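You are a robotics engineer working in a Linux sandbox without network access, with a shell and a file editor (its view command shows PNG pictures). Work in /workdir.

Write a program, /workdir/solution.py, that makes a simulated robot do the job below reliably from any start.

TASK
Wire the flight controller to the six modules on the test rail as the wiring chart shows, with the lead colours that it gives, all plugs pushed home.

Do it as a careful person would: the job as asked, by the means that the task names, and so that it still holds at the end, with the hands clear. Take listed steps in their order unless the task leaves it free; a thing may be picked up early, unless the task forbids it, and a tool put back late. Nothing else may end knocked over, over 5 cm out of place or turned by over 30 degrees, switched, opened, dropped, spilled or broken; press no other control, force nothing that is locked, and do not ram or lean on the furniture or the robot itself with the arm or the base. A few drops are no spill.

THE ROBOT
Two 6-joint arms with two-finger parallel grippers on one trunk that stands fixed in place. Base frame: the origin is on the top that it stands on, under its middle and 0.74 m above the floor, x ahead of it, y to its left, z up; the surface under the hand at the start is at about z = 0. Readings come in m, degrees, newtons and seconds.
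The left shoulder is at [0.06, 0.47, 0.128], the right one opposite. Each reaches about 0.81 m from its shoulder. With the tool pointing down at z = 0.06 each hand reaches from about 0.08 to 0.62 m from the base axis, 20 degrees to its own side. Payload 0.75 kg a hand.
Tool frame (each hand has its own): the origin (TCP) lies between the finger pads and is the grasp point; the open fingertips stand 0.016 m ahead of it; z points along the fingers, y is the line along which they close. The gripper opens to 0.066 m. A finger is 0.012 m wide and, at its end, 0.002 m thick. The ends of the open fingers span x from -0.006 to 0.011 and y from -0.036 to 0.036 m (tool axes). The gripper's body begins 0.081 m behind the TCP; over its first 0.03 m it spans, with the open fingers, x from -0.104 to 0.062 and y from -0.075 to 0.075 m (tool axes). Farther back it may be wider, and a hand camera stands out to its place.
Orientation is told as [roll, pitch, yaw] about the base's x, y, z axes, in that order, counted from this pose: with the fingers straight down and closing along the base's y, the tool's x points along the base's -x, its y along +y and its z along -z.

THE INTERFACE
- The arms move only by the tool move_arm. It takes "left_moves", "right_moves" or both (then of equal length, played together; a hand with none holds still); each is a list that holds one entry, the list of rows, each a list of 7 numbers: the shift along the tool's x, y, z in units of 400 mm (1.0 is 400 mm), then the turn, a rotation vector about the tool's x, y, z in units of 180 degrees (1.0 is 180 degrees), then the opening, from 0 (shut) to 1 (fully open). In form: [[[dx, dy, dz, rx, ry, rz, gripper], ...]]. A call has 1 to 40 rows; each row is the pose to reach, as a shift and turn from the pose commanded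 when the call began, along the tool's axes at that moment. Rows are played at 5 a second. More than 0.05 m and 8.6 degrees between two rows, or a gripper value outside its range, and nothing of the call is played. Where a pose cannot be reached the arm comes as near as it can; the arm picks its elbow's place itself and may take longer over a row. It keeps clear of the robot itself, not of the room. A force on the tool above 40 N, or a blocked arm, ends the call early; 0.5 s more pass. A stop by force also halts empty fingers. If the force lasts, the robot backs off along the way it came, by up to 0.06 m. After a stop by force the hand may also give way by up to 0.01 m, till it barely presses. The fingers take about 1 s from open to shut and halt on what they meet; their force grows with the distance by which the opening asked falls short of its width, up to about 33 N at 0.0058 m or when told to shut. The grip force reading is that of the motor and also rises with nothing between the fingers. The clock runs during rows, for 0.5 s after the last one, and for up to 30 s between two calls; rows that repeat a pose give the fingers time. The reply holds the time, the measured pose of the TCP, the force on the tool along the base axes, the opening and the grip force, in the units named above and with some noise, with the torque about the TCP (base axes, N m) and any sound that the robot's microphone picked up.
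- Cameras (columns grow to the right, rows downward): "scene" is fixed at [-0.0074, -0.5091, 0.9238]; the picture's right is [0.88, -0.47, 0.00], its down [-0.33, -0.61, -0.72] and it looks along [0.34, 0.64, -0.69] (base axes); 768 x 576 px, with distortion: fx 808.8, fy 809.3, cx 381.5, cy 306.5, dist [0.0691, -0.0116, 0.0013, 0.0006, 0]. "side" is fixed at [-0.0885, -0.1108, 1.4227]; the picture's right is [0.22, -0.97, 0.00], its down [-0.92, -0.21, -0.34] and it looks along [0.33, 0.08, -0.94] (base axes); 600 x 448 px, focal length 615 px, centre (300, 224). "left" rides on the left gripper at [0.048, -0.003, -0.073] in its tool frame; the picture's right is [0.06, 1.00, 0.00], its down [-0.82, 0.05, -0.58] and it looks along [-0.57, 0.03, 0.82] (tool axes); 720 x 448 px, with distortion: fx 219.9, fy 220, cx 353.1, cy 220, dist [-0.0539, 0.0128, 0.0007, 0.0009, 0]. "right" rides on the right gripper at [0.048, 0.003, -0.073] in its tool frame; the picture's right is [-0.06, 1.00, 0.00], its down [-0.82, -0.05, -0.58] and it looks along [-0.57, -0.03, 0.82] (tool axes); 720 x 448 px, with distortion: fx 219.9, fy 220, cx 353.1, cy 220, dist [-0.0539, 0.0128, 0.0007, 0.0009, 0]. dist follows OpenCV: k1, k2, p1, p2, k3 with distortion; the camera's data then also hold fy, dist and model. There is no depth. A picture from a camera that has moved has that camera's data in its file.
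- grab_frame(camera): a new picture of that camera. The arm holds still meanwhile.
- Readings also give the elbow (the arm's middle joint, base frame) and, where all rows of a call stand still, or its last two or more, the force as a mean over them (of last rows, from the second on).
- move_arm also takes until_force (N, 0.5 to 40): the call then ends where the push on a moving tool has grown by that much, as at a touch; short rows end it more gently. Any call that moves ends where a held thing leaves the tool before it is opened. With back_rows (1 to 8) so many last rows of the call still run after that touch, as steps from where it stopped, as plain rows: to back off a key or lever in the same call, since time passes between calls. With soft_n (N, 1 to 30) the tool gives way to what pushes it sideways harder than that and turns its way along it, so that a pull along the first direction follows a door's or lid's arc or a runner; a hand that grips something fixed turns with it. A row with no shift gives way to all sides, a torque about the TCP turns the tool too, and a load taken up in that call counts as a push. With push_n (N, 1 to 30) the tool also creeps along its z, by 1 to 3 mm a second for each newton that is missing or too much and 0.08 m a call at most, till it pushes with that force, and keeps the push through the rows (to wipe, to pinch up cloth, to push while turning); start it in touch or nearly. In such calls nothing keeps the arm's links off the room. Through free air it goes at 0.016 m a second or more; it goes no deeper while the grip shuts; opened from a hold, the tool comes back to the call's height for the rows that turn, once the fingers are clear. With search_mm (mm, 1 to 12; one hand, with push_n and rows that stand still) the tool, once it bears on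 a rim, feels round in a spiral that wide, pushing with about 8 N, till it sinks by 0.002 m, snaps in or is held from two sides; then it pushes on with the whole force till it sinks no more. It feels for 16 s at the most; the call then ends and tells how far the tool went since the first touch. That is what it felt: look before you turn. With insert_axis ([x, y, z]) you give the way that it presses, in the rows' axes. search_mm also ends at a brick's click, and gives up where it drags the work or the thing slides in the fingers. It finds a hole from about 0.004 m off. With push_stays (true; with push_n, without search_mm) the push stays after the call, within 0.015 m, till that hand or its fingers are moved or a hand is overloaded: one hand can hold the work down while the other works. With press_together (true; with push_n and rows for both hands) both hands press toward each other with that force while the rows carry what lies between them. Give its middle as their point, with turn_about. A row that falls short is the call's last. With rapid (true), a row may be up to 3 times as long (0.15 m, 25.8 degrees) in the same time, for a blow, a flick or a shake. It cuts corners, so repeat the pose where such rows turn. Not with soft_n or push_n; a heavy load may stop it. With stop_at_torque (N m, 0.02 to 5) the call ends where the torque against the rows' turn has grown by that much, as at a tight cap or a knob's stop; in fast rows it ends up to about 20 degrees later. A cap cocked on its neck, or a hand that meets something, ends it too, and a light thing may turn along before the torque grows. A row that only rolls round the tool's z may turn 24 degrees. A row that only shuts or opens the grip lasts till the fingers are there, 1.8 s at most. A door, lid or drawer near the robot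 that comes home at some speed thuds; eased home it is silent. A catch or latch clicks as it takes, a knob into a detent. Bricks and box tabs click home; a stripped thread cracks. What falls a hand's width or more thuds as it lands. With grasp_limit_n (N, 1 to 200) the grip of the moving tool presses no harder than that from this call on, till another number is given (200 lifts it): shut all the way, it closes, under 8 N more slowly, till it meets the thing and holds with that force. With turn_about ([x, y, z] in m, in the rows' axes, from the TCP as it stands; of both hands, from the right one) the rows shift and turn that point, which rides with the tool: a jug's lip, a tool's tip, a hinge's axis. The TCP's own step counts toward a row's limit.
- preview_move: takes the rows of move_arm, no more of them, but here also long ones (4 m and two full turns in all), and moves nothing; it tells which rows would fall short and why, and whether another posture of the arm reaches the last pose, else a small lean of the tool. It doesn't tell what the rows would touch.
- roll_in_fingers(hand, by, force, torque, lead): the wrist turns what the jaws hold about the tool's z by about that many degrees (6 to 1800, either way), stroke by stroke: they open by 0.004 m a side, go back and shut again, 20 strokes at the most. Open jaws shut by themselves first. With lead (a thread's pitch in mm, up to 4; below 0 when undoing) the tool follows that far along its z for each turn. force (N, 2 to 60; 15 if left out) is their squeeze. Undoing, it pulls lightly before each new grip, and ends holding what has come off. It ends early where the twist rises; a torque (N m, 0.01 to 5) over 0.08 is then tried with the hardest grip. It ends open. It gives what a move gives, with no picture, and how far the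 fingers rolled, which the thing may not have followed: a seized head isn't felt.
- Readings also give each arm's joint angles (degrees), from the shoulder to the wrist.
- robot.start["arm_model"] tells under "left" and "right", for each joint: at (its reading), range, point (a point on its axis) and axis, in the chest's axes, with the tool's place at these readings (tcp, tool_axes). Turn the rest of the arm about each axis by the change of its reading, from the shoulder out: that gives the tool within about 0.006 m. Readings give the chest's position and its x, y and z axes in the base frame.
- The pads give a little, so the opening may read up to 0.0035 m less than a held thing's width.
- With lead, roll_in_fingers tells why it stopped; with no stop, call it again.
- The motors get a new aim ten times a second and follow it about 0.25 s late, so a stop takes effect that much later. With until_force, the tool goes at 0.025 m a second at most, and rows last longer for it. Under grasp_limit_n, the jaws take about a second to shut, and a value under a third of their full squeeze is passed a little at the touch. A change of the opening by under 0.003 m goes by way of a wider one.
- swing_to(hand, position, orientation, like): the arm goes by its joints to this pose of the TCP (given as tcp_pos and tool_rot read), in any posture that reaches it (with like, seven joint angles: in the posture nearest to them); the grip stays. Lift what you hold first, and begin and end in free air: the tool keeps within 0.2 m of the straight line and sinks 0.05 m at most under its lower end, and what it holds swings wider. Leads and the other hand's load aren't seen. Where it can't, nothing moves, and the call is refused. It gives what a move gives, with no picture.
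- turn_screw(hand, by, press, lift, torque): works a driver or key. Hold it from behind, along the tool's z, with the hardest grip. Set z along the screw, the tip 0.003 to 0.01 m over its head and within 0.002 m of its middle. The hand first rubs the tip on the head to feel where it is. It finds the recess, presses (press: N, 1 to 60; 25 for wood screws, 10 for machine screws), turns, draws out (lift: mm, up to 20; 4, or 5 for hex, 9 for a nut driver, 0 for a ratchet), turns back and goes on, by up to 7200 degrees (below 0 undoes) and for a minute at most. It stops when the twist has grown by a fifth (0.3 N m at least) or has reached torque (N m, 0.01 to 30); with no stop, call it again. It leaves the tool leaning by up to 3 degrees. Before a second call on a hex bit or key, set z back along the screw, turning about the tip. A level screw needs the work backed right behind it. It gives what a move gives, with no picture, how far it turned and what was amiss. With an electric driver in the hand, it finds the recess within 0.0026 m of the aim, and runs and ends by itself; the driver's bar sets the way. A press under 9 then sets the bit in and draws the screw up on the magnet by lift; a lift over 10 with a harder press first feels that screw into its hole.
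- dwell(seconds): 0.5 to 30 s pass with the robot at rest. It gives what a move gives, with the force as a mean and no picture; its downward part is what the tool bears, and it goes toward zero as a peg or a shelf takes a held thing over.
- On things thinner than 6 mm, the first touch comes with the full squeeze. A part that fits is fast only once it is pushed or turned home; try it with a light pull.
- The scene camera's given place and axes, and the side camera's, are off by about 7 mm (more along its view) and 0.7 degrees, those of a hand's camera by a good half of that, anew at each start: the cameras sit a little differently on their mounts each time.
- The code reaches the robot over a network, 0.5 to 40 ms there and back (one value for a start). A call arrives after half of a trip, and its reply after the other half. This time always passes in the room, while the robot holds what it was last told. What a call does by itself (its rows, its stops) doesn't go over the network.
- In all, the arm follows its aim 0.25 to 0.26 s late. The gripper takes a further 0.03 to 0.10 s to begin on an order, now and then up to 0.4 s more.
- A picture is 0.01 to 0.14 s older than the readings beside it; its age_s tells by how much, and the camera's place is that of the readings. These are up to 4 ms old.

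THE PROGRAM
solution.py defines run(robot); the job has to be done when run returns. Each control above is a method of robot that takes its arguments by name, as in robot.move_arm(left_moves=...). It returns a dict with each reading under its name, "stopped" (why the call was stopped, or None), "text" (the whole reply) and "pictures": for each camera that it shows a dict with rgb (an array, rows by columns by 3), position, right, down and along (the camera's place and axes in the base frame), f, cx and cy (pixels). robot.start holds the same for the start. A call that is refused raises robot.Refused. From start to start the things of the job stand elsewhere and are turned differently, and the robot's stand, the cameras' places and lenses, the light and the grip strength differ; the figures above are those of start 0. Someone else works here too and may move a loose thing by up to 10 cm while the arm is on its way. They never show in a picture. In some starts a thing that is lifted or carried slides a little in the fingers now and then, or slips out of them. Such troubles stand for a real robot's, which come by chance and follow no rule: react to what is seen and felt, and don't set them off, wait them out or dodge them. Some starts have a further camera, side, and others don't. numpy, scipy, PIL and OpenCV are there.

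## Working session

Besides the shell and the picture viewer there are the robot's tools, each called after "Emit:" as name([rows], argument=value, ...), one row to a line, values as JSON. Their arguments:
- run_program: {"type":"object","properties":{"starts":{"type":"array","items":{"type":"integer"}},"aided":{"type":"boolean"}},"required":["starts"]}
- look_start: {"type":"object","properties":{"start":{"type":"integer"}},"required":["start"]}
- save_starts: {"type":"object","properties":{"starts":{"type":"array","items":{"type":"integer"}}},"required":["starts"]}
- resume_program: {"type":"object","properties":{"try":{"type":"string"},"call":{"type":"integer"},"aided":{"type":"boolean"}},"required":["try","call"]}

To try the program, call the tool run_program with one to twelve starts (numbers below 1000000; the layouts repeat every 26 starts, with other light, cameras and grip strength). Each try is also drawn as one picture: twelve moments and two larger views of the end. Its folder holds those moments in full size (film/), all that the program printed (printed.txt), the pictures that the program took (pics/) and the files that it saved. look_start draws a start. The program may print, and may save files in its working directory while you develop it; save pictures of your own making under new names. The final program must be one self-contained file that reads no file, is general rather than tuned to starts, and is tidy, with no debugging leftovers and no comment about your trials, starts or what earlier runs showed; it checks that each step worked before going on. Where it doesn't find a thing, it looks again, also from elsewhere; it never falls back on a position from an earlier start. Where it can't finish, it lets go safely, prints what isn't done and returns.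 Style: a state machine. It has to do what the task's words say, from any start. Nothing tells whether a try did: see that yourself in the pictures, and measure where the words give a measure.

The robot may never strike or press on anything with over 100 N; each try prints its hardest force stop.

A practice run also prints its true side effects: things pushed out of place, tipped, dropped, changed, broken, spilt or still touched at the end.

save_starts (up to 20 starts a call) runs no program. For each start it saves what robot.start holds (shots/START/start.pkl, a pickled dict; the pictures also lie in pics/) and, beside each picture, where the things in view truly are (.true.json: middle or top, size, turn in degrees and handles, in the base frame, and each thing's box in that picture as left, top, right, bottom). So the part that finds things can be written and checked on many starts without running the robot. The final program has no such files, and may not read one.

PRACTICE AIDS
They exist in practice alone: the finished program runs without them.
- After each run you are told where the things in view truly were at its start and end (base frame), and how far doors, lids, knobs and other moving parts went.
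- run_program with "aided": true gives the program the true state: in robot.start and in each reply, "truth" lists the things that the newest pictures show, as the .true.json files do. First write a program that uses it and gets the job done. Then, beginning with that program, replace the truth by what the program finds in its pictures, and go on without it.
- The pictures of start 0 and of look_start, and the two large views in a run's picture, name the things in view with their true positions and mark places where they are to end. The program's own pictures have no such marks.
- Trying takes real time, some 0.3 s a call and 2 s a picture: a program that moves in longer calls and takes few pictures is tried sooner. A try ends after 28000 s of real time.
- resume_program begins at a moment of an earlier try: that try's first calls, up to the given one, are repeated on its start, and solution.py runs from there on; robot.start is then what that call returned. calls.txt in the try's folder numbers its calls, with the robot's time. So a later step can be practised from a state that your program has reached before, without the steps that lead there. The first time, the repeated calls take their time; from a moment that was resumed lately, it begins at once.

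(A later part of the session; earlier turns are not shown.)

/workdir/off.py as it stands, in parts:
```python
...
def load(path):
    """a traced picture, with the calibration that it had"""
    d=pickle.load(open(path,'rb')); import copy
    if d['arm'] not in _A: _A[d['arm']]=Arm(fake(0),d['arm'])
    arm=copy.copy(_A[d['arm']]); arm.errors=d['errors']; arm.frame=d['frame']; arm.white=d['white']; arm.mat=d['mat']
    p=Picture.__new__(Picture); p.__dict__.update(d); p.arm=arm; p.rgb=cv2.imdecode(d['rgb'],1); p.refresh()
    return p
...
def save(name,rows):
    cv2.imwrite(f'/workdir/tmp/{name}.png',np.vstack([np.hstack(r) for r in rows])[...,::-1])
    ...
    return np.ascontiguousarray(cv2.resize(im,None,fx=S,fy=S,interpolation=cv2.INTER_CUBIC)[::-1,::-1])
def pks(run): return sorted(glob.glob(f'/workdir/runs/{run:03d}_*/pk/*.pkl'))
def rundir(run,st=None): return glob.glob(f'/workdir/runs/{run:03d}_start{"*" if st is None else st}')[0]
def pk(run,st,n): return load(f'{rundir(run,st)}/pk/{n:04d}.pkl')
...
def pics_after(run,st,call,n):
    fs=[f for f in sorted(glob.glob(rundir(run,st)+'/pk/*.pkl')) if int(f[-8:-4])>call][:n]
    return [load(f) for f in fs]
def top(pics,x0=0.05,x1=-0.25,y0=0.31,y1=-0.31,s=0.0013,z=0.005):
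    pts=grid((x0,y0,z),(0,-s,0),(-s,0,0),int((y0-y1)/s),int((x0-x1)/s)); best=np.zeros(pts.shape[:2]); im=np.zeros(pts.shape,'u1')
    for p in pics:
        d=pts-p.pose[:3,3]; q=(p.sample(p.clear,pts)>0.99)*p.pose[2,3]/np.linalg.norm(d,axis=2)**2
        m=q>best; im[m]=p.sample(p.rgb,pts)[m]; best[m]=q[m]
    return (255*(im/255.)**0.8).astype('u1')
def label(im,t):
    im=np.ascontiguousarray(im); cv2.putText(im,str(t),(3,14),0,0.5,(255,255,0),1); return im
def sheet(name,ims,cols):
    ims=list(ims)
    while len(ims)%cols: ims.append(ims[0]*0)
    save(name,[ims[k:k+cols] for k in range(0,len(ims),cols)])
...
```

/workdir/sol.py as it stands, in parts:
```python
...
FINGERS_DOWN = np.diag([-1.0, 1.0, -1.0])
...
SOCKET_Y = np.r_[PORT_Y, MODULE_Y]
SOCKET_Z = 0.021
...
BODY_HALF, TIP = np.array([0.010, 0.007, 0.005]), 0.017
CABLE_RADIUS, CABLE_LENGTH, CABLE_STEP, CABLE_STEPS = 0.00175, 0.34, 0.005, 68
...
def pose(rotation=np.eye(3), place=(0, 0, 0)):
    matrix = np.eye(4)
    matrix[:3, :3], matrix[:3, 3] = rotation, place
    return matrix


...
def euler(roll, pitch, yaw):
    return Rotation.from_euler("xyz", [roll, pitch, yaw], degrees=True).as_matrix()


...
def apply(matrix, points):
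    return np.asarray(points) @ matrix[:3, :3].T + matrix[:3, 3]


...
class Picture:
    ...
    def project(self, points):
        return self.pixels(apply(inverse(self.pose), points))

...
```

View /workdir/tmp/a.png

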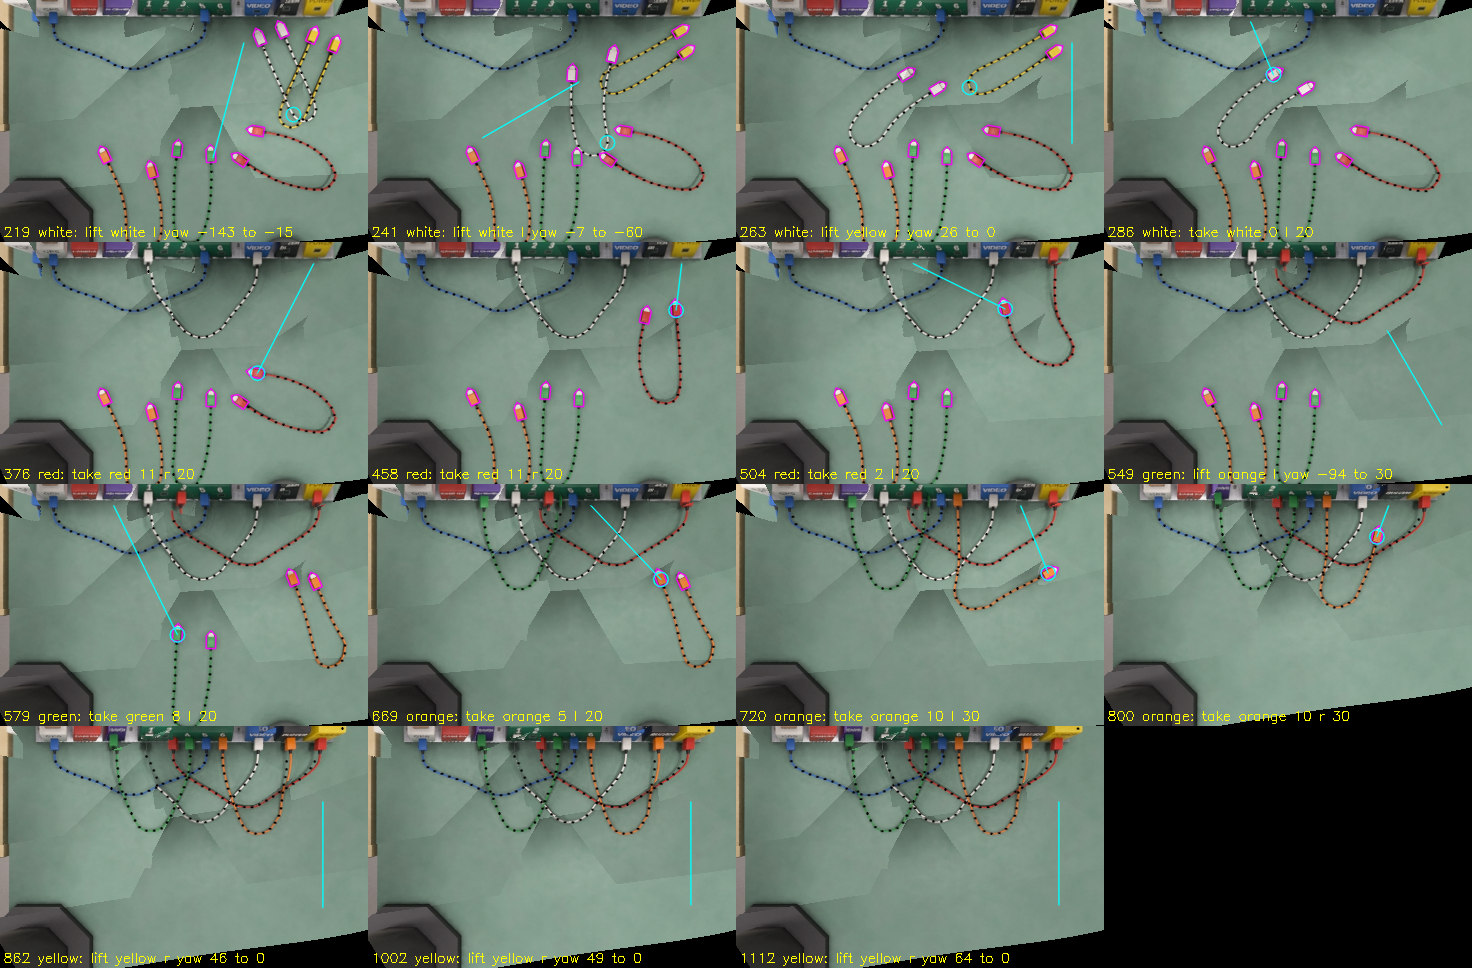

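```bash
cd /workdir && sed -n '/^== scan call 263/,/^== inspect/p' runs/017_start33/log.txt | cut -c1-200; grep -n "^== pinch" runs/017_start29/log.txt | tail -12; python3 - <<'EOF'
from off import *
ps=pics_after(17,33,286,9)
save('a',[[top(ps,x0=0.2,x1=-0.45,y0=0.1,y1=-0.55,s=0.0012)]])
ims=[(255*(p.rgb/255.)**0.8).astype('u1') for p in [ps[1],ps[7]]]
save('b',[ims])
EOF
```

```text
== scan call 263 t 765
264 mv l n2 [-223.1  133.5  109.6] [-1.5 -0.6 30.8] e[ 1.5 -2.   5.1] F[-0.3  0.2 -2.4] op22.2 sq0.0  
265 mv l n7 [-51.3 189.6 160.8] [-1.2 15.   0. ] e[ 3.2 -0.6 -0.2] F[-6.6  1.1 -2.3] op65.4 sq0.1  
266 pic left
267 mv l n8 [ -70.9 -101.2  148.4] [ 0.5  2.5 -0.5] e[ 2.1 -1.3 -0.5] F[-7.2  7.2 -3.8] op65.4 sq0.0  
268 pic left
269 mv l n4 [-170.1 -148.9  156.4] [ 0.8 14.3 -0. ] e[ 1.  -2.2  3. ] F[-5.7  7.9 -3.1] op65.4 sq0.0  
270 pic left
271 mv l n4 [-249.8  -41.   164.9] [ 0.7 24.9  0.6] e[-0.5 -0.3  7.2] F[ 4.8 -5.6  1. ] op65.4 sq0.1  
272 pic left
273 mv l n5 [-148.5  113.4  171.9] [-0.3 19.9  0. ] e[-1.7 -2.   1.8] F[ 5.2 -2.  -0.6] op65.4 sq0.0  
274 pic left
# seated [0.91 0.92] [False, False]
# plugs white [-138.1  -30.7    4.9] [  2.3  -1.2 -58.4] 0.96; [-111.1   29.4    4.9] [  1.1  -0.5 -58.2] 0.91;
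# course white 0.95 0.95
# plugs yellow [ -68.8 -252.3    4.9] [ -0.7   0.3 -55.3] 0.91; [ -29.8 -240.5    4.9] [  0.   -0.3 -58.8] 0.88;
# course yellow 0.95 0.95
# plugs red [-218.  -138.4    5.1] [ 1.5 -0.8 80.2] 0.85; [-273.2 -106.8    5.1] [ 0.2 -0.6 56.3] 0.86;
# course red 0.84 0.83
# plugs green [-269.7  -49.9    5.1] [-0.8  1.  -0.9] 0.91; [-255.7   13.9    5.1] [-0.3 -0.3 -4.9] 0.91;
# course green 0.95 0.96
# course blue 0.93 0.93
# plugs orange [-266.3  151.2    5.2] [ 0.4  0.3 25.3] 0.90; [-295.1   61.7    5.5] [-0.2 -0.3 15.6] 0.87;
# course orange 0.96 0.96
# options white 4.9 Hoist yellow; white 12.5 Hoist yellow;
# step white: lift yellow r yaw 26 to 0 [[-135, -93], [-242, -288], [-50, -288]]
275 mv l n4 [-198.9  281.5  220.3] [-0.8 -0.6  0.6] e[ 0.8 -0.4  0.8] F[ 2.3 -0.1  2.4] op65.4 sq0.0  
== pinch call 275 t 783
276 mv r n15 [-137.7  -93.9   50.9] [ -0.2 -25.6  25.9] e[-1.3 -0.6 -9.4] F[-0.4 -1.2  0.9] op16.0 sq0.0  
277 pic right
# aside -0.0005 0.99
278 mv r n4 [-138.   -92.8   35.7] [ -0.1 -25.5  26. ] e[-1.3 -2.8 -9.4] F[-0.1  1.2  3.1] op16.0 sq0.0  
279 mv r n3 [-139.6  -95.    21.8] [ -0.2 -25.2  26.1] e[-1.  -2.  -7.3] F[-2.2 -5.7  1.3] op16.0 sq0.1  
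280 mv r n2 [-140.   -94.9   18.2] [ -0.3 -25.   26.1] e[ -0.7  -1.8 -10.9] F[-2.7 -5.6  5.9] op15.6 sq0.1  
281 mv r n4 [-140.5  -93.9   18.2] [  0.1 -24.9  25.8] e[ -0.2  -2.9 -10.9] F[-4.4 -7.1  6.3] op1.2 sq33.6  
== hoist call 281 t 792
282 mv r n18 [ -76.6 -194.9  224.9] [ 14.4 -24.7  22.4] e[ 0.2 -1.2 13.5] F[ 0.7  1.2 -3.5] op1.1 sq33.2  
283 mv r n14 [ -68.4 -285.3  240.7] [-10.2 -11.3  90.8] e[ 0.3  0.6 -3. ] F[-5.1 -5.2 -4. ] op0.0 sq26.4  
284 mv r n28 [-239.8 -283.8   24.5] [-0.7 -0.7 90. ] e[-4.4 -2.8 -8.5] F[0.5 0.2 2.2] op0.0 sq27.1  
285 mv r n4 [-240.7 -283.3   23.8] [-0.8 -0.6 90. ] e[-3.5 -3.2 -7.8] F[0.8 0.8 2.4] op22.2 sq0.0  
286 mv r n4 [-241.2 -285.8   45.6] [-0.7 -0.1 90.3] e[-0.4  3.   7. ] F[ 1.1 -0.2 -4. ] op22.2 sq0.2  
== scan call 286 t 819
287 mv r n2 [-241.1 -287.8  108.2] [-0.9  0.1 90.3] e[-0.5  3.1  6.9] F[ 0.7  0.2 -3.6] op22.2 sq0.0  
288 mv r n13 [-176.  -551.1  213.9] [0.4 1.3 1. ] e[0.3 1.3 5.8] F[ 0.1  0.4 -3.5] op66.1 sq0.0  
289 mv l n5 [-49.  189.  158.6] [-0.5 14.9  0.1] e[ 1.1 -2.8  0.4] F[-6.4  1.4 -0.6] op65.4 sq0.0  
290 pic left
291 mv l n8 [ -71.2 -101.6  147. ] [ 0.8  2.6 -0.2] e[ 1.5 -1.4  1.2] F[-1.4  3.2  0.4] op65.4 sq0.2  
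292 pic left
293 mv l n4 [-169.2 -149.1  158.3] [ 0.7 13.9 -0.1] e[-0.3 -1.7  2.8] F[-3.9  5.8 -2.3] op65.4 sq0.1  
294 pic left
295 mv l n4 [-249.   -42.7  164.8] [ 0.6 24.9  0.4] e[-1.3  1.3  6.3] F[ 3.9 -6.1  0.9] op65.4 sq0.0  
296 pic left
297 mv l n5 [-149.5  110.   169.2] [-0.1 20.1  0.6] e[-1.1  2.1  4.5] F[ 3.7 -3.8  0.3] op65.4 sq0.1  
298 pic left
# seated [0.89 0.92] [False, False]
# plugs white [-137.9  -30.9    5. ] [  2.1  -1.1 -58.4] 0.96; [-111.    29.2    5. ] [  0.9  -2.8 -58.5] 0.82;
# course white 0.95 0.95
# plugs yellow
# plugs red [-218.2 -138.5    5.2] [ 3.3 -1.2 79.8] 0.84; [-273.3 -106.9    5.6] [ 0.3 -1.5 56.2] 0.86;
# course red 0.83 0.83
# plugs green [-269.7  -50.     5.3] [ 0.1  1.5 -0.6] 0.91; [-255.7   13.8    5. ] [-0.2 -0.2 -5.1] 0.92;
# course green 0.95 0.95
# course blue 0.93 0.94
# plugs orange [-266.3  151.2    5.1] [ 0.5  0.2 24.9] 0.90; [-295.1   61.6    5.4] [-1.   0.1 15.8] 0.87;
# course orange 0.97 0.96
# options white 2.3 Take white;
# step white: take white 0 l 20  [[-111, 29], [-10, 73]]
299 mv l n6 [-143.7  332.7  171.8] [-0.8 14.8 -0.2] e[ 3.7 -1.6  1.6] F[-2.  -0.6 -1. ] op65.4 sq0.0  
300 pic left
301 mv l n5 [ -1.1 296.8 171.3] [-0.7 -0.2  0.2] e[ 5.4 -0.5  0.4] F[-5.6  0.3 -0.9] op65.4 sq0.0  
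302 pic left
303 mv l n11 [ -30.3 -152.1  168.2] [  0.9 -20.1 -45. ] e[ 1.6 -0.7  0.7] F[-6.8  7.9 -3.1] op65.4 sq0.2  
304 pic left
305 mv l n8 [-199.4 -238.7  166.9] [  0.4  -9.2 -90.4] e[-0.7 -1.9  2.8] F[-4.4  8.7 -2.1] op65.4 sq0.1  
306 pic left
# plugs white [-137.9  -30.9    5. ] [  2.1  -1.1 -58.4] 0.96; [-111.    29.2    5. ] [  0.9  -2.8 -58.5] 0.82; [ 79.3 113.4   5.9] [-2.7  5.  89.9] 0.58;
# course white 0.95 0.95
# plugs yellow
# plugs red [-218.2 -138.5    5.2] [ 3.3 -1.2 79.8] 0.84; [-273.3 -106.9    5.6] [ 0.3 -1.5 56.2] 0.86;
# course red 0.85 0.85
# plugs green [-269.7  -50.     5.3] [ 0.1  1.5 -0.6] 0.91; [-255.7   13.8    5. ] [-0.2 -0.2 -5.1] 0.92;
# course green 0.96 0.95
# course blue 0.9 0.91
# plugs orange [-266.3  151.2    5.1] [ 0.5  0.2 24.9] 0.90; [-295.1   61.6    5.4] [-1.   0.1 15.8] 0.87;
# course orange 0.96 0.96
# options white 2.3 Take white;
# step white: take white 0 l 20  [[-111, 29], [-10, 73]]
== inspect call 306 t 872
1630:== pinch call 950 t 2331
1660:== pinch call 963 t 2360
1690:== pinch call 976 t 2395
1726:== pinch call 995 t 2436
1891:== pinch call 1090 t 2823
1926:== pinch call 1109 t 2853
1961:== pinch call 1128 t 2883
1996:== pinch call 1147 t 2916
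2025:== pinch call 1160 t 2962
2063:== pinch call 1182 t 3024
2098:== pinch call 1201 t 3055
2299:== pinch call 1327 t 3305
```

View /workdir/tmp/b.png

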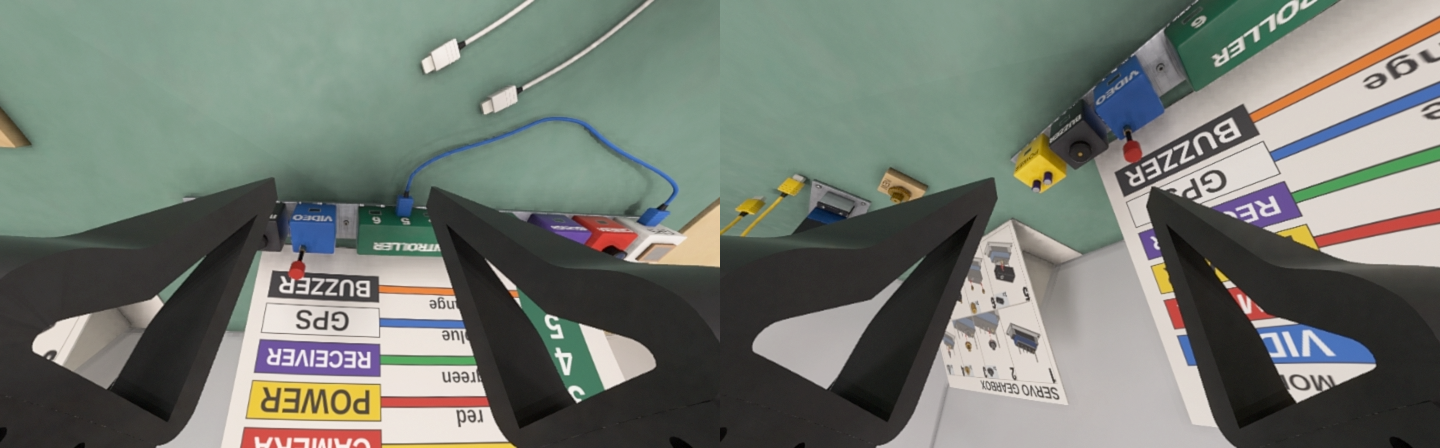

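```bash
cd /workdir && ls runs/017_start33/film runs/017_start33/pics | head -30; grep -n "pic right" runs/017_start33/log.txt | tail -22 | head -12; python3 - <<'EOF'
from off import *
import re
ns=[int(l.split()[0]) for l in open('runs/017_start33/log.txt') if l.endswith('pic right\n')]
ns=[n for n in ns if n>270][:5]
ims=[label((255*(pk(17,33,n).rgb/255.)**0.7).astype('u1'),n) for n in ns+[306]]
sheet('b',ims,2)
EOF
```

```text
runs/017_start33/pics:
000_left.json
000_left.png
000_right.json
000_right.png
000_scene.json
000_scene.png
000_side.json
000_side.png
003_left.json
003_left.png
006_left.json
006_left.png
008_left.json
008_left.png
010_left.json
010_left.png
012_left.json
012_left.png
015_left.json
015_left.png
017_left.json
017_left.png
019_left.json
019_left.png
022_left.json
022_left.png
024_left.json
024_left.png
026_left.json
1456:835 pic right
1467:842 pic right
1470:844 pic right
1473:846 pic right
1491:859 pic right
1539:885 pic right
1585:908 pic right
1631:931 pic right
1759:993 pic right
1814:1025 pic right
1860:1048 pic right
1906:1071 pic rightls: cannot access 'runs/017_start33/film': No such file or directory
```

View /workdir/tmp/b.png

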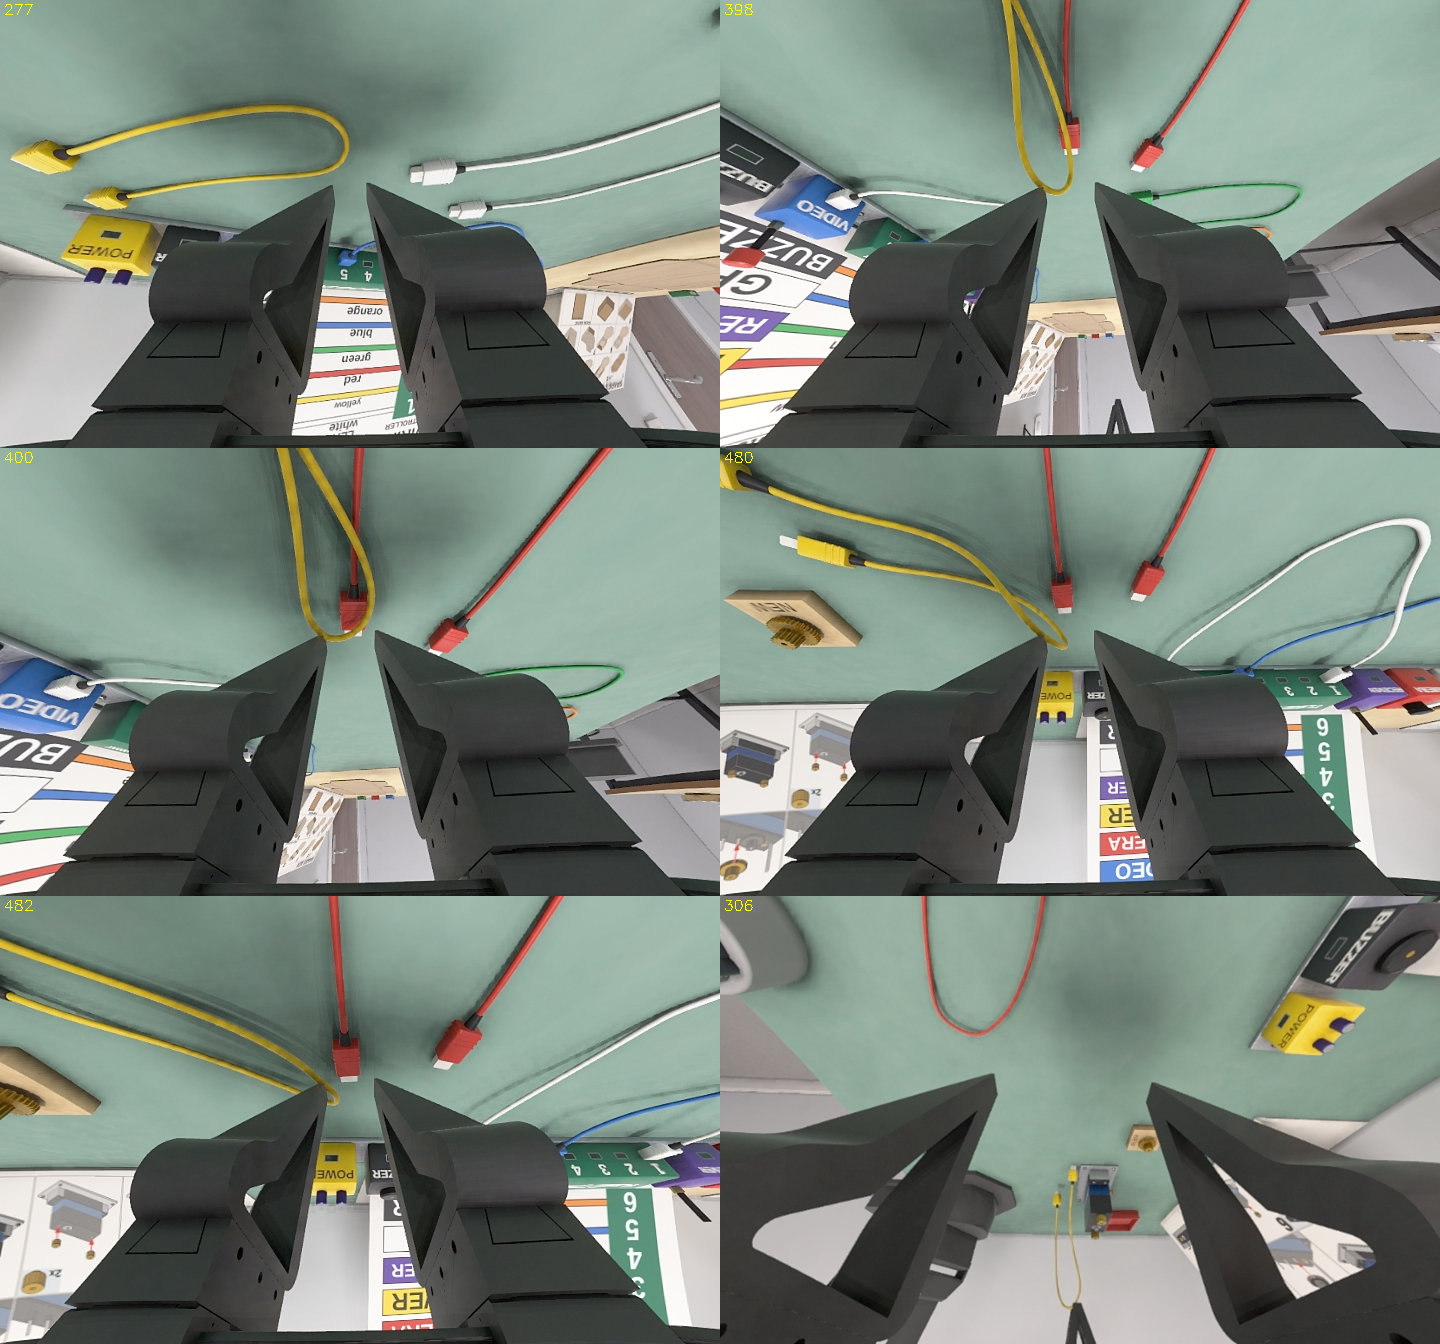

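```bash
cd /workdir && sed -n '1891,1903p;1926,1936p;2063,2073p' runs/017_start29/log.txt | cut -c1-200; grep -A9 "^== pinch call 99[0-9]" runs/017_start31/log.txt | cut -c1-200;  python3 - <<'EOF'
from off import *
ims=[]
for st,n in ((29,1091),(29,1148),(29,1183),(31,984),(31,997),(33,420)):
    n=[int(l.split()[0]) for l in open(f'runs/017_start{st}/log.txt') if ' pic ' in l and int(l.split()[0])>=n][0]
    p=pk(17,st,n); im=(255*(p.rgb/255.)**0.7).astype('u1')
    f=[f for f in sorted(glob.glob(f'runs/017_start{st}/steps/*.pkl')) if int(f[-8:-4])<n][-1]; s=pickle.load(open(f,'rb'))
    for col,course,ends in s['leads']:
        for q in course: cv2.circle(im,np.round(p.project([*q,CABLE_RADIUS])).astype(int).tolist(),1,(0,0,0),-1)
    cv2.circle(im,np.round(p.project([*s['marks'][0],CABLE_RADIUS])).astype(int).tolist(),4,(255,0,255),1)
    ims.append(label(im[:300,110:610],f'{st} {n}'))
sheet('b',ims,3)
EOF
```

```text
== pinch call 1090 t 2823
1091 mv l n10 [-411.3   75.7   42.6] [ -0.1  -0.7 -12.6] e[-3.4 -0.  -1. ] F[ 0.5 -1.   2.7] op16.2 sq0.0  stops so far: 3, the hardest at 49 N
1092 pic left
# aside -0.0025 0.89
1093 mv l n3 [-412.3   70.6   30.1] [ -0.1  -0.7 -12.7] e[-4.1  1.5 -0.4] F[ 0.3 -0.2  3.3] op16.2 sq0.0  stops so far: 3, the hardest at 49 N
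1094 mv l n2 [-412.8   70.1   21.3] [  0.   -0.6 -12.8] e[-4.1  1.7 -0.9] F[ 0.6 -0.6  2.3] op16.2 sq0.1  stops so far: 3, the hardest at 49 N
1095 mv l n2 [-413.    71.    16.9] [  0.   -0.5 -12.7] e[-3.7  1.9 -4.6] F[ 1.2 10.  37.5] op16.2 sq0.2  stops so far: 3, the hardest at 49 N
1096 mv l n4 [-412.9   70.9   17.1] [  0.   -0.6 -12.8] e[-3.8  2.  -4.8] F[-0.2 -0.6 -0.6] op7.3 sq2.1  stops so far: 4, the hardest at 49 N | stopped in row 1 (left hand): the force on the tool pass
1097 mv l n4 [-413.2   70.9   17.1] [  0.   -0.5 -12.7] e[0.3 0.  0. ] F[-0.2 -0.9  0. ] op21.8 sq0.0  stops so far: 4, the hardest at 49 N
1098 mv l n3 [-415.5   72.3   41. ] [  0.3   0.1 -12.4] e[ 0.7 -4.2  4.1] F[-0.2  0.5 -2.8] op21.8 sq0.1  stops so far: 4, the hardest at 49 N
# SETBACK blue the fingers didn't get its cable alone
== scan call 1098 t 2836
1099 mv l n2 [-417.5   72.5  108.2] [ -0.1   0.4 -12. ] e[ 0.3 -2.6  5.5] F[-0.2  0.  -3.3] op21.8 sq0.0  stops so far: 4, the hardest at 49 N
== pinch call 1109 t 2853
1110 mv l n10 [-399.4   65.2   46.3] [ -1.   -0.6 -19.3] e[-0.3  2.5 -1.8] F[-0.3 -1.1  3.7] op16.4 sq0.1  stops so far: 4, the hardest at 49 N
1111 pic left
# aside 0.0 0.97
1112 mv l n3 [-399.9   68.    32.6] [ -0.4  -0.1 -19.5] e[-0.1  2.4 -2.3] F[-0.3 -0.4  2.7] op16.4 sq0.1  stops so far: 4, the hardest at 49 N
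1113 mv l n3 [-400.8   68.3   21.3] [  0.1  -0.1 -19.4] e[ 0.5  2.5 -1.9] F[ 0.8 -1.3  1.5] op16.4 sq0.0  stops so far: 4, the hardest at 49 N
1114 mv l n2 [-400.8   68.5   17. ] [  0.   -0.1 -19.6] e[ 0.7  2.6 -5.6] F[ 0.   6.5 28. ] op16.2 sq0.0  stops so far: 4, the hardest at 49 N
1115 mv l n4 [-400.3   70.    17. ] [  0.5  -0.4 -20.3] e[ 0.1  1.  -5.6] F[ 1.   4.8 13.5] op7.9 sq0.1  stops so far: 5, the hardest at 49 N | stopped in row 1 (left hand): the force on the tool pass
1116 mv l n4 [-398.4   75.1   17.2] [  1.6  -0.2 -20.9] e[-1.6 -5.1 -0.3] F[ 3.2 14.2 20.4] op19.6 sq0.1  stops so far: 5, the hardest at 49 N
1117 mv l n3 [-399.8   74.3   41.2] [  0.9  -0.8 -20.6] e[ 1.  -2.9  3.6] F[ 0.1  0.4 -4.7] op22.3 sq0.1  stops so far: 5, the hardest at 49 N
# SETBACK blue the fingers didn't get its cable alone
== pinch call 1182 t 3024
1183 mv l n10 [-398.2  -16.1   43.4] [ -0.1  -0.3 -42.9] e[-0.5  0.  -1.6] F[-0.9 -0.9  2.1] op15.7 sq0.0  stops so far: 6, the hardest at 49 N
1184 pic left
# aside 0.0055 0.99
1185 mv l n3 [-395.6  -12.3   31.6] [  0.1  -0.1 -42.7] e[ 0.3  1.2 -2.2] F[-1.  -1.3  2.6] op15.7 sq0.0  stops so far: 6, the hardest at 49 N
1186 mv l n3 [-394.4  -11.2   20.7] [  0.2   0.  -42.8] e[ 0.   1.2 -1.6] F[-1.3 -0.9  2.8] op15.7 sq0.0  stops so far: 6, the hardest at 49 N
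1187 mv l n2 [-394.4  -10.4   16.6] [  0.1   0.  -42.9] e[ 0.3  0.7 -5.1] F[-1.   4.6 21.2] op15.1 sq0.0  stops so far: 6, the hardest at 49 N
1188 mv l n4 [-394.8  -11.4   16.9] [ -0.2  -0.3 -43. ] e[ 0.6  1.7 -5.4] F[-0.9  3.5 19.9] op0.1 sq33.0  stops so far: 6, the hardest at 49 N
1189 mv l n4 [-399.4  -16.5   17.3] [ -1.3  -0.9 -43.2] e[ 5.   6.8 -5.6] F[-4.5 -2.9 12.2] op21.0 sq0.1  stops so far: 6, the hardest at 49 N
1190 mv l n4 [-398.   -15.5   41.5] [ -0.9  -0.8 -43.1] e[-0.4 -5.2  6.2] F[ 0.6 -1.7 -2.4] op22.3 sq0.1  stops so far: 6, the hardest at 49 N
# SETBACK blue the fingers didn't get its cable alone
== pinch call 996 t 2178
997 mv l n17 [-326.7 -299.6   42.3] [  0.8 -13.9 -90.7] e[-1.3  0.3 -3. ] F[-0.2 -2.5  1.9] op15.6 sq0.1  stops so far: 1, the hardest at 40 N
998 pic left
# aside 0.007 0.98
999 mv l n3 [-320.  -299.9   31.3] [  0.6 -13.7 -90.2] e[-1.2  0.7 -3.6] F[-0.4 -0.1  2.2] op15.6 sq0.1  stops so far: 1, the hardest at 40 N
1000 mv l n2 [-317.3 -300.    22.9] [  0.6 -14.  -90.9] e[-1.3  0.7 -3.4] F[ 0.7 -1.1  1.9] op15.6 sq0.2  stops so far: 1, the hardest at 40 N
1001 mv l n2 [-317.1 -299.6   17.4] [  0.4 -14.1 -90.6] e[-1.1  1.1 -6.3] F[-0.6 -0.2  7.1] op15.6 sq0.1  stops so far: 1, the hardest at 40 N
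1002 mv l n4 [-325.  -299.9   17.1] [  0.1 -13.8 -90.9] e[ 6.8  1.4 -6. ] F[-2.   1.8 12.3] op0.0 sq30.8  stops so far: 1, the hardest at 40 N
1003 mv l n4 [-325.  -299.9   17.3] [  0.1 -13.9 -90.9] e[ 6.8  1.4 -6.2] F[ 0.3 -3.2  0.6] op22.2 sq0.0  stops so far: 1, the hardest at 40 N
1004 mv l n4 [-323.7 -290.5   25.7] [  0.1 -12.5 -90.5] e[-2.  -1.9 16.8] F[ 0.9 -8.7 -2.9] op22.2 sq0.0  stops so far: 1, the hardest at 40 N
```

View /workdir/tmp/b.png

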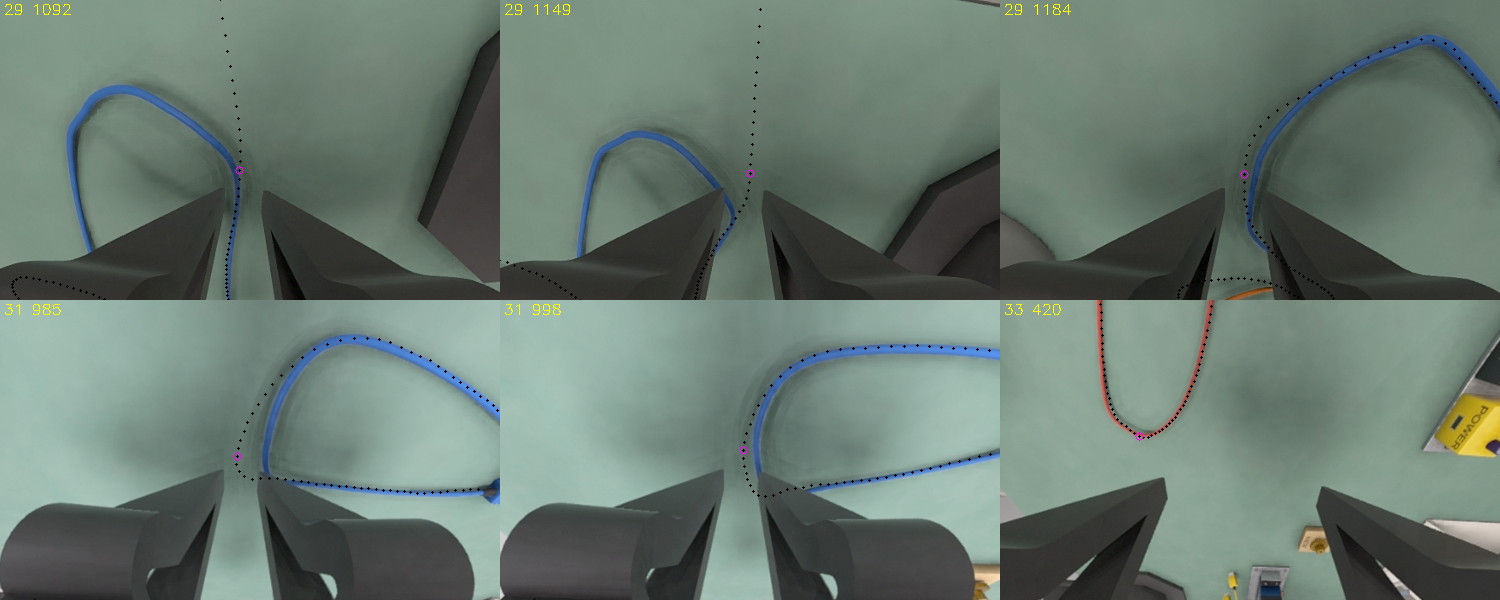

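```bash
cd /workdir && cat > tmp/t_al.py <<'EOF'
from off import *
run=int(sys.argv[1])
def P(l):
    m=re.findall(r'\[([^\]]*)\]',l); p=np.array(m[0].split(),float)/1000; r=np.array(m[1].split(),float)
    return pose(euler(*r)@FINGERS_DOWN,p), np.array(m[2].split(),float)
for d in sorted(glob.glob(f'runs/{run:03d}_*')):
    held=None; bad={'l':False,'r':False}; out=''
    for l in open(d+'/log.txt'):
        if l.startswith('# step') and 'take' in l: sock=int(l.split()[5])
        if l.startswith('== '): state=l.split()[1]
        if l.startswith('# held') and float(l.split()[-1])>0.5:
            m=re.findall(r'\[([^\]]*)\]',l); held=pose(euler(*np.array(m[1].split(),float)),np.array(m[0].split(),float)/1000)
        if ' mv ' in l:
            a=l.split()[2]
            if state in('align','insert'):
                T,e=P(l); t=(apply(T@held,(TIP,0,0))-(0,SOCKET_Y[sock],SOCKET_Z))*1000
                if not bad[a]:
                    if t[0]<-22: out+=' <back>'
                    else: out+=(' ||' if state=='insert' else '')+f' {t[0]:.0f}({t[1]:+.1f},{t[2]:+.1f})'
                if 'push_n' in l:
                    if not bad[a]: print(d[-2:],l.split()[0],a,sock,out.replace('<back>','\n'+' '*12),'snap' in l)
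                    out=''; bad[a]='stopped' not in l and run==17
            elif 'stopped' in l: bad[a]=False
EOF
python3 tmp/t_al.py 17
```

```text
26 218 r 11  -18(+1.4,+1.8) -13(+0.8,-0.6) -9(+0.7,+0.3) -6(+1.4,-0.1) -2(+0.8,+0.5) || 0(+1.4,-0.7) || 3(+1.9,-3.1) False
26 339 l 2  || 10(+0.3,-2.1) || -2(-1.0,+15.6) -19(-1.1,+0.0) -13(+0.4,-0.6) -10(+0.3,+0.5) -6(-0.1,-1.3) -3(-0.0,-0.3) || -0(-1.3,-0.4) || 3(-1.6,-2.4) False
29 207 l 9  -18(-0.2,+0.2) -13(-1.7,+1.6) -10(+2.1,+0.1) -7(+0.3,-0.5) -3(-0.1,-0.5) || -2(-2.7,-1.3) || -1(-4.3,-3.6) False
29 259 l 0  || 7(-0.2,+0.3) || -2(-2.3,+18.5) -20(-0.0,-1.0) -13(+0.2,+0.3) -9(-1.4,-0.3) -7(-0.9,+0.4) -2(-0.2,+0.5) || -0(-1.2,+0.2) || 6(-1.0,-0.0) True
29 319 r 11  || 6(-1.0,+0.1) || -2(+1.2,+19.9) -19(-0.5,+0.3) -13(+0.7,-0.3) -10(-1.1,-1.0) -5(+1.9,+1.5) -3(-0.0,-0.3) || -0(+0.8,-0.2) || 8(+0.2,-0.7) True
29 363 l 2  || 7(+0.2,-0.7) || -1(+1.6,+22.2) -20(+0.2,-0.5) -16(+0.6,-1.2) -10(-0.3,+0.2) -6(+0.1,+0.1) -2(-1.5,+0.1) 
             -19(-2.9,+0.2) -15(+0.1,-0.2) -10(-0.5,-0.8) -6(-0.2,+0.5) -4(-0.4,-0.5) || -1(-0.7,-0.1) || 7(-0.6,-0.0) True
29 422 l 5  || 7(-0.6,+0.1) || 0(+0.2,+25.8) -20(+0.7,-0.6) -15(-0.8,-0.6) -9(+1.3,+0.4) -7(+1.0,-0.2) -3(-0.9,-0.6) || -1(-2.2,-1.4) || -0(-3.3,-4.5) False
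29 1041 l 7  -20(-1.1,-0.2) -14(+0.5,-0.6) -9(+0.5,+0.2) -8(-1.0,-1.0) -4(-0.7,+0.1) || -0(-1.0,+0.0) || 7(-0.2,-0.7) True
29 1077 l 1  || 7(+0.5,-0.4) || 0(+2.0,+22.3) -18(+1.8,+1.6) -13(+0.5,+0.2) -10(+1.6,+0.3) -6(+1.7,-0.4) -2(-0.0,+0.2) || -0(-0.7,+0.5) || 6(-0.4,+0.4) True
29 1252 l 4  || 6(-0.5,+0.4) || -2(-0.2,+22.7) -21(-0.3,-1.0) -14(+0.7,-0.8) -10(-0.2,-0.0) -7(-0.2,+0.3) -3(+1.7,-0.5) 
             -18(-0.5,+2.8) -14(-0.5,-0.3) -10(-0.1,+0.8) -6(-0.3,-0.1) -3(-0.6,+0.3) || -1(-1.2,-0.0) || 7(-0.3,-0.4) True
29 1314 l 6  || 7(-0.6,-0.4) || 1(-0.2,+24.9) -20(-2.5,-0.6) -15(-2.4,-0.5) -9(-1.9,+0.1) -7(-2.3,-0.3) -3(-2.0,-0.3) 
             -18(-1.4,-0.1) -15(-2.4,+0.4) -11(-3.0,-0.7) -7(-3.6,+0.2) -3(-2.3,-0.2) 
             -18(-3.0,-0.3) -14(-2.8,+0.9) -11(-1.5,-0.8) -6(-1.8,-0.0) -3(-1.2,-0.9) 
             -19(-1.2,+0.3) -14(-1.7,-0.1) -10(-1.8,+0.7) -7(-3.0,+0.1) -2(-3.6,-0.3) 
             -19(-2.7,-0.5) -14(-3.0,-0.3) -11(-2.3,+0.3) -7(-1.3,-0.5) -1(-0.9,+0.0) || 1(-1.0,-0.2) || 8(-0.2,-0.4) True
29 1379 l 3  || 8(-0.6,-0.2) || 1(+0.1,+24.1) -20(-0.0,+0.1) -14(-0.0,-0.1) -11(-0.3,+0.2) -5(-0.1,+0.0) -4(+1.7,-0.7) 
             -19(-1.0,+2.1) -14(-0.4,+0.3) -9(+1.2,+0.9) -7(-0.1,-0.4) -2(-0.3,+0.9) || -0(-0.7,+0.2) || 7(-0.3,-0.2) True
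29 1416 l 8  || 7(-0.3,-0.2) || -1(-1.6,+23.8) -19(+1.0,-0.1) -14(+0.1,-0.4) -10(+1.0,-0.3) -7(-1.4,+0.2) -3(-1.0,-1.0) || 0(-1.3,-0.7) || 7(-0.3,-0.5) True
31 145 l 10  -19(+0.4,+0.2) -15(+0.4,-0.8) -10(-0.4,+0.4) -5(-1.0,+0.9) -2(+2.2,-0.4) 
             -17(+1.6,+1.0) -15(+1.1,+2.7) -9(-2.2,+3.9) -6(-0.8,+1.0) -2(-0.5,+0.7) || -0(-0.3,-2.1) || 7(-0.1,-0.7) True
31 180 l 5  || 7(-0.2,-1.2) || -4(-1.3,+26.2) -20(+0.4,-0.8) -14(-0.6,+0.0) -12(-1.3,-0.4) -6(-0.9,+0.2) -2(+0.7,-0.7) || -1(-0.3,-0.1) || 7(-0.5,-0.4) True
31 267 l 7  || 7(-0.7,-0.3) || 0(+1.1,+17.8) -19(-0.5,+0.5) -13(-0.6,+0.7) -8(-0.7,+1.0) -6(-2.0,-0.2) -1(-2.1,+0.4) 
             -19(-0.6,+1.5) -13(-1.4,+1.1) -8(-1.5,+0.5) -6(-1.4,+0.4) -1(-0.8,+0.1) || 0(-1.1,-0.0) || 7(-0.3,-0.0) True
31 303 l 1  || 6(-1.0,-0.3) || -3(+1.5,+20.6) -19(+0.2,-0.2) -15(+0.2,+0.6) -11(-0.0,+0.5) -6(-0.0,+0.1) -3(+1.0,-0.6) || 0(-1.2,-0.0) || 7(-0.6,-0.4) True
31 345 l 2  || 7(-0.6,-0.4) || -1(-0.4,+19.7) -18(+0.1,+0.6) -14(+1.1,-0.3) -9(-0.4,+0.1) -7(+0.2,-0.4) -3(+2.1,-0.5) 
             -19(+0.6,-0.1) -13(-1.0,+0.1) -11(+0.9,-0.4) -5(-1.0,+0.6) -2(-0.9,+1.0) || 0(-0.3,-0.6) || 9(-0.4,-1.6) True
31 409 r 11  || 9(-0.4,-1.6) || -3(-2.2,+20.1) -19(-2.5,+0.8) -14(-1.5,+0.1) -10(-1.1,+0.1) -5(-0.6,+0.6) -1(-0.5,-0.0) || -1(+1.0,+0.0) || 7(+0.4,-0.4) True
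31 596 l 0  || 7(+0.5,-0.3) || 3(+2.6,+25.0) -18(-1.9,+0.4) -15(-0.6,-0.6) -11(-0.4,+0.4) -7(-0.5,+0.1) -2(+0.6,+0.2) || 0(-0.2,+0.3) || 7(-0.3,+0.1) True
31 633 l 9  || 6(-0.6,-0.0) || -1(+0.3,+22.8) -20(+0.5,-0.3) -14(+0.2,-0.3) -12(+0.2,-0.4) -6(-0.1,-0.1) -2(+0.6,-0.4) || -1(-1.2,+0.2) || 1(-2.8,-3.3) False
31 776 l 3  || 7(+0.3,+0.9) || 3(+0.6,+20.1) -20(-2.1,-0.6) -15(-1.4,-0.1) -11(-0.9,-0.5) -7(+0.7,+0.4) -2(-2.2,-0.3) 
             -17(+0.8,+1.1) -14(-1.1,+0.0) -10(+0.2,-0.1) -6(-1.0,-0.1) -2(-1.2,-0.2) 
             -17(-2.0,+2.5) -14(-1.8,+0.2) -10(-1.1,+0.3) -5(-1.1,+0.4) -2(+0.6,-0.7) || 1(-1.9,+0.0) || 2(-3.1,+0.3) False
31 970 l 3  || 7(-1.1,+0.1) || -3(-1.6,+17.8) -20(-0.4,-0.4) -14(-0.6,+0.4) -11(-0.9,-0.7) -6(+0.8,+0.1) -3(-0.2,+0.1) || 0(-1.4,-0.1) || 8(-0.2,-0.1) True
31 1061 l 4  || 8(-0.3,-0.0) || 3(+0.1,+20.9) -21(+0.0,-0.2) -15(-1.3,-1.2) -11(+0.5,-0.4) -5(+0.7,+0.6) -3(-0.6,-0.3) || -0(-0.3,-0.0) || 8(-0.3,-0.2) True
31 1098 l 6  || 8(-0.1,-0.1) || -0(-0.0,+15.4) -19(+0.1,+0.5) -12(-0.1,+0.8) -10(-0.1,+0.2) -6(+0.1,-0.2) -2(+1.0,+0.3) || 1(-1.4,-0.2) || 8(-0.0,-1.2) True
33 168 l 4  -20(-0.6,-0.8) -15(+0.4,-0.6) -10(+1.3,-1.0) -6(-1.5,+0.8) -3(+1.1,-0.2) 
             -19(-0.8,+2.1) -15(+0.9,-4.0) -10(+0.4,-0.5) -7(+1.2,-0.5) -2(-0.5,+0.7) || -0(-1.2,+0.2) || 8(-0.8,-1.5) True
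33 217 l 6  || 8(-0.8,-1.5) || 0(+0.2,+15.4) -19(-1.1,+0.6) -14(-0.5,+0.3) -10(-0.4,+0.3) -6(+0.7,-0.8) -3(-1.7,-0.3) 
             -18(-3.4,+0.9) -15(-1.6,+0.4) -11(-2.0,-0.5) -7(-1.1,-0.4) -2(-1.2,+0.2) 
             -20(-2.5,+0.2) -14(-1.7,-0.4) -11(-1.7,-0.3) -6(-1.5,-0.3) -4(-0.2,-0.5) || 1(-0.6,+0.5) || 8(-0.3,+0.1) True
33 330 l 0  || 8(+0.4,+0.1) || 2(+0.8,+23.1) -19(-0.5,+0.1) -15(+0.9,+0.1) -10(-0.1,+0.3) -6(+1.0,-0.1) -1(+0.0,+0.9) || 0(-0.7,+0.8) || 6(-0.4,+0.8) True
33 374 l 9  || 6(-0.5,+0.9) || -1(+0.5,+18.5) -19(+0.5,+0.5) -14(-0.1,+0.2) -9(-0.2,-0.2) -8(+0.3,-0.5) -2(+0.1,-0.1) || -1(-1.5,-0.1) || 6(-1.2,-1.9) True
33 502 r 11  || 7(-0.9,-1.8) || -2(-1.2,+16.6) -20(+0.8,+0.3) -14(+1.3,-1.0) -10(-0.6,+0.1) -5(+1.8,+0.2) -4(-0.8,+0.4) || -1(-0.5,-0.7) || 8(+0.4,-4.1) True
33 547 l 2  || 8(+0.1,-4.1) || -1(+0.6,+12.0) -19(-1.2,+1.3) -14(-0.9,+0.3) -10(+2.0,-0.9) -7(-1.1,-1.0) -3(-0.9,+0.3) || 0(-1.0,-0.4) || 8(-0.3,-0.6) True
33 622 l 8  || 8(-0.3,-0.5) || 2(+0.9,+20.7) -18(-1.2,-0.3) -14(-1.1,-0.4) -10(-0.7,+0.4) -5(+0.5,+0.4) -3(-0.5,-0.1) || 0(-1.0,-0.1) || 7(-0.5,-0.4) True
33 667 l 3  || 7(-0.6,-0.4) || 0(+2.3,+18.5) -20(-0.2,-0.1) -14(-0.9,-0.5) -10(+0.7,+0.6) -7(+0.7,-0.3) -2(-0.4,-0.0) || -0(-1.5,+0.1) || 7(-0.9,-0.5) True
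33 718 l 5  || 7(-1.0,-0.4) || -1(-1.0,+18.2) -19(-3.1,+1.5) -15(+0.7,+1.0) -10(+1.3,+0.7) -5(+0.4,-0.2) -4(-0.2,-1.2) 
             -18(-1.6,+3.0) -15(-0.9,+0.3) -10(+0.2,-0.0) -6(+0.3,-0.4) -2(-0.6,-0.6) || -1(-1.4,+0.4) || 6(-0.9,+0.1) True
33 783 l 10  || 7(-1.7,+0.1) || 1(-2.6,+23.9) -20(-0.5,+0.3) -15(-0.4,-0.4) -11(+0.8,-1.6) -7(+1.3,-2.9) -3(+1.1,-3.9) 
             -20(+1.1,-2.5) -14(+1.3,-1.4) -10(+0.3,-0.4) -6(+0.4,-0.3) -3(-0.6,-1.4) 
             -18(-1.7,+1.3) -14(-0.3,-0.7) -11(-0.2,-0.6) -5(+0.5,-1.7) -4(+0.1,-2.1) 
             -19(+0.8,-3.2) -14(+1.0,-0.9) -10(+1.3,-0.7) -5(+0.7,-0.3) -4(+0.3,-0.5) || 0(+1.0,-3.2) || 0(-8.9,-6.6) False
33 794 l 10  -19(-0.9,-0.3) -14(-0.2,+0.1) -11(+0.0,-0.7) -6(-0.2,+0.1) -3(+0.8,-0.6) || -0(-0.8,-0.0) || 1(-4.0,-0.1) False
33 843 r 10  -20(-0.4,-1.6) -15(+0.2,-0.0) -10(+0.5,-0.2) -6(+0.8,-0.5) -2(-0.3,+0.4) || 1(+0.3,+0.4) || 2(+2.3,-5.7) False
33 860 r 10  -20(+0.8,+0.5) -15(-1.0,+2.2) -10(+0.1,+1.5) -6(+1.5,+1.4) -3(-0.2,-2.6) 
             -19(+0.5,+0.6) -13(+0.9,+1.0) -10(+0.0,+0.2) -7(-1.6,-0.8) -3(+0.4,-0.1) || 1(+0.3,-1.0) || 10(-0.2,-3.1) True
```

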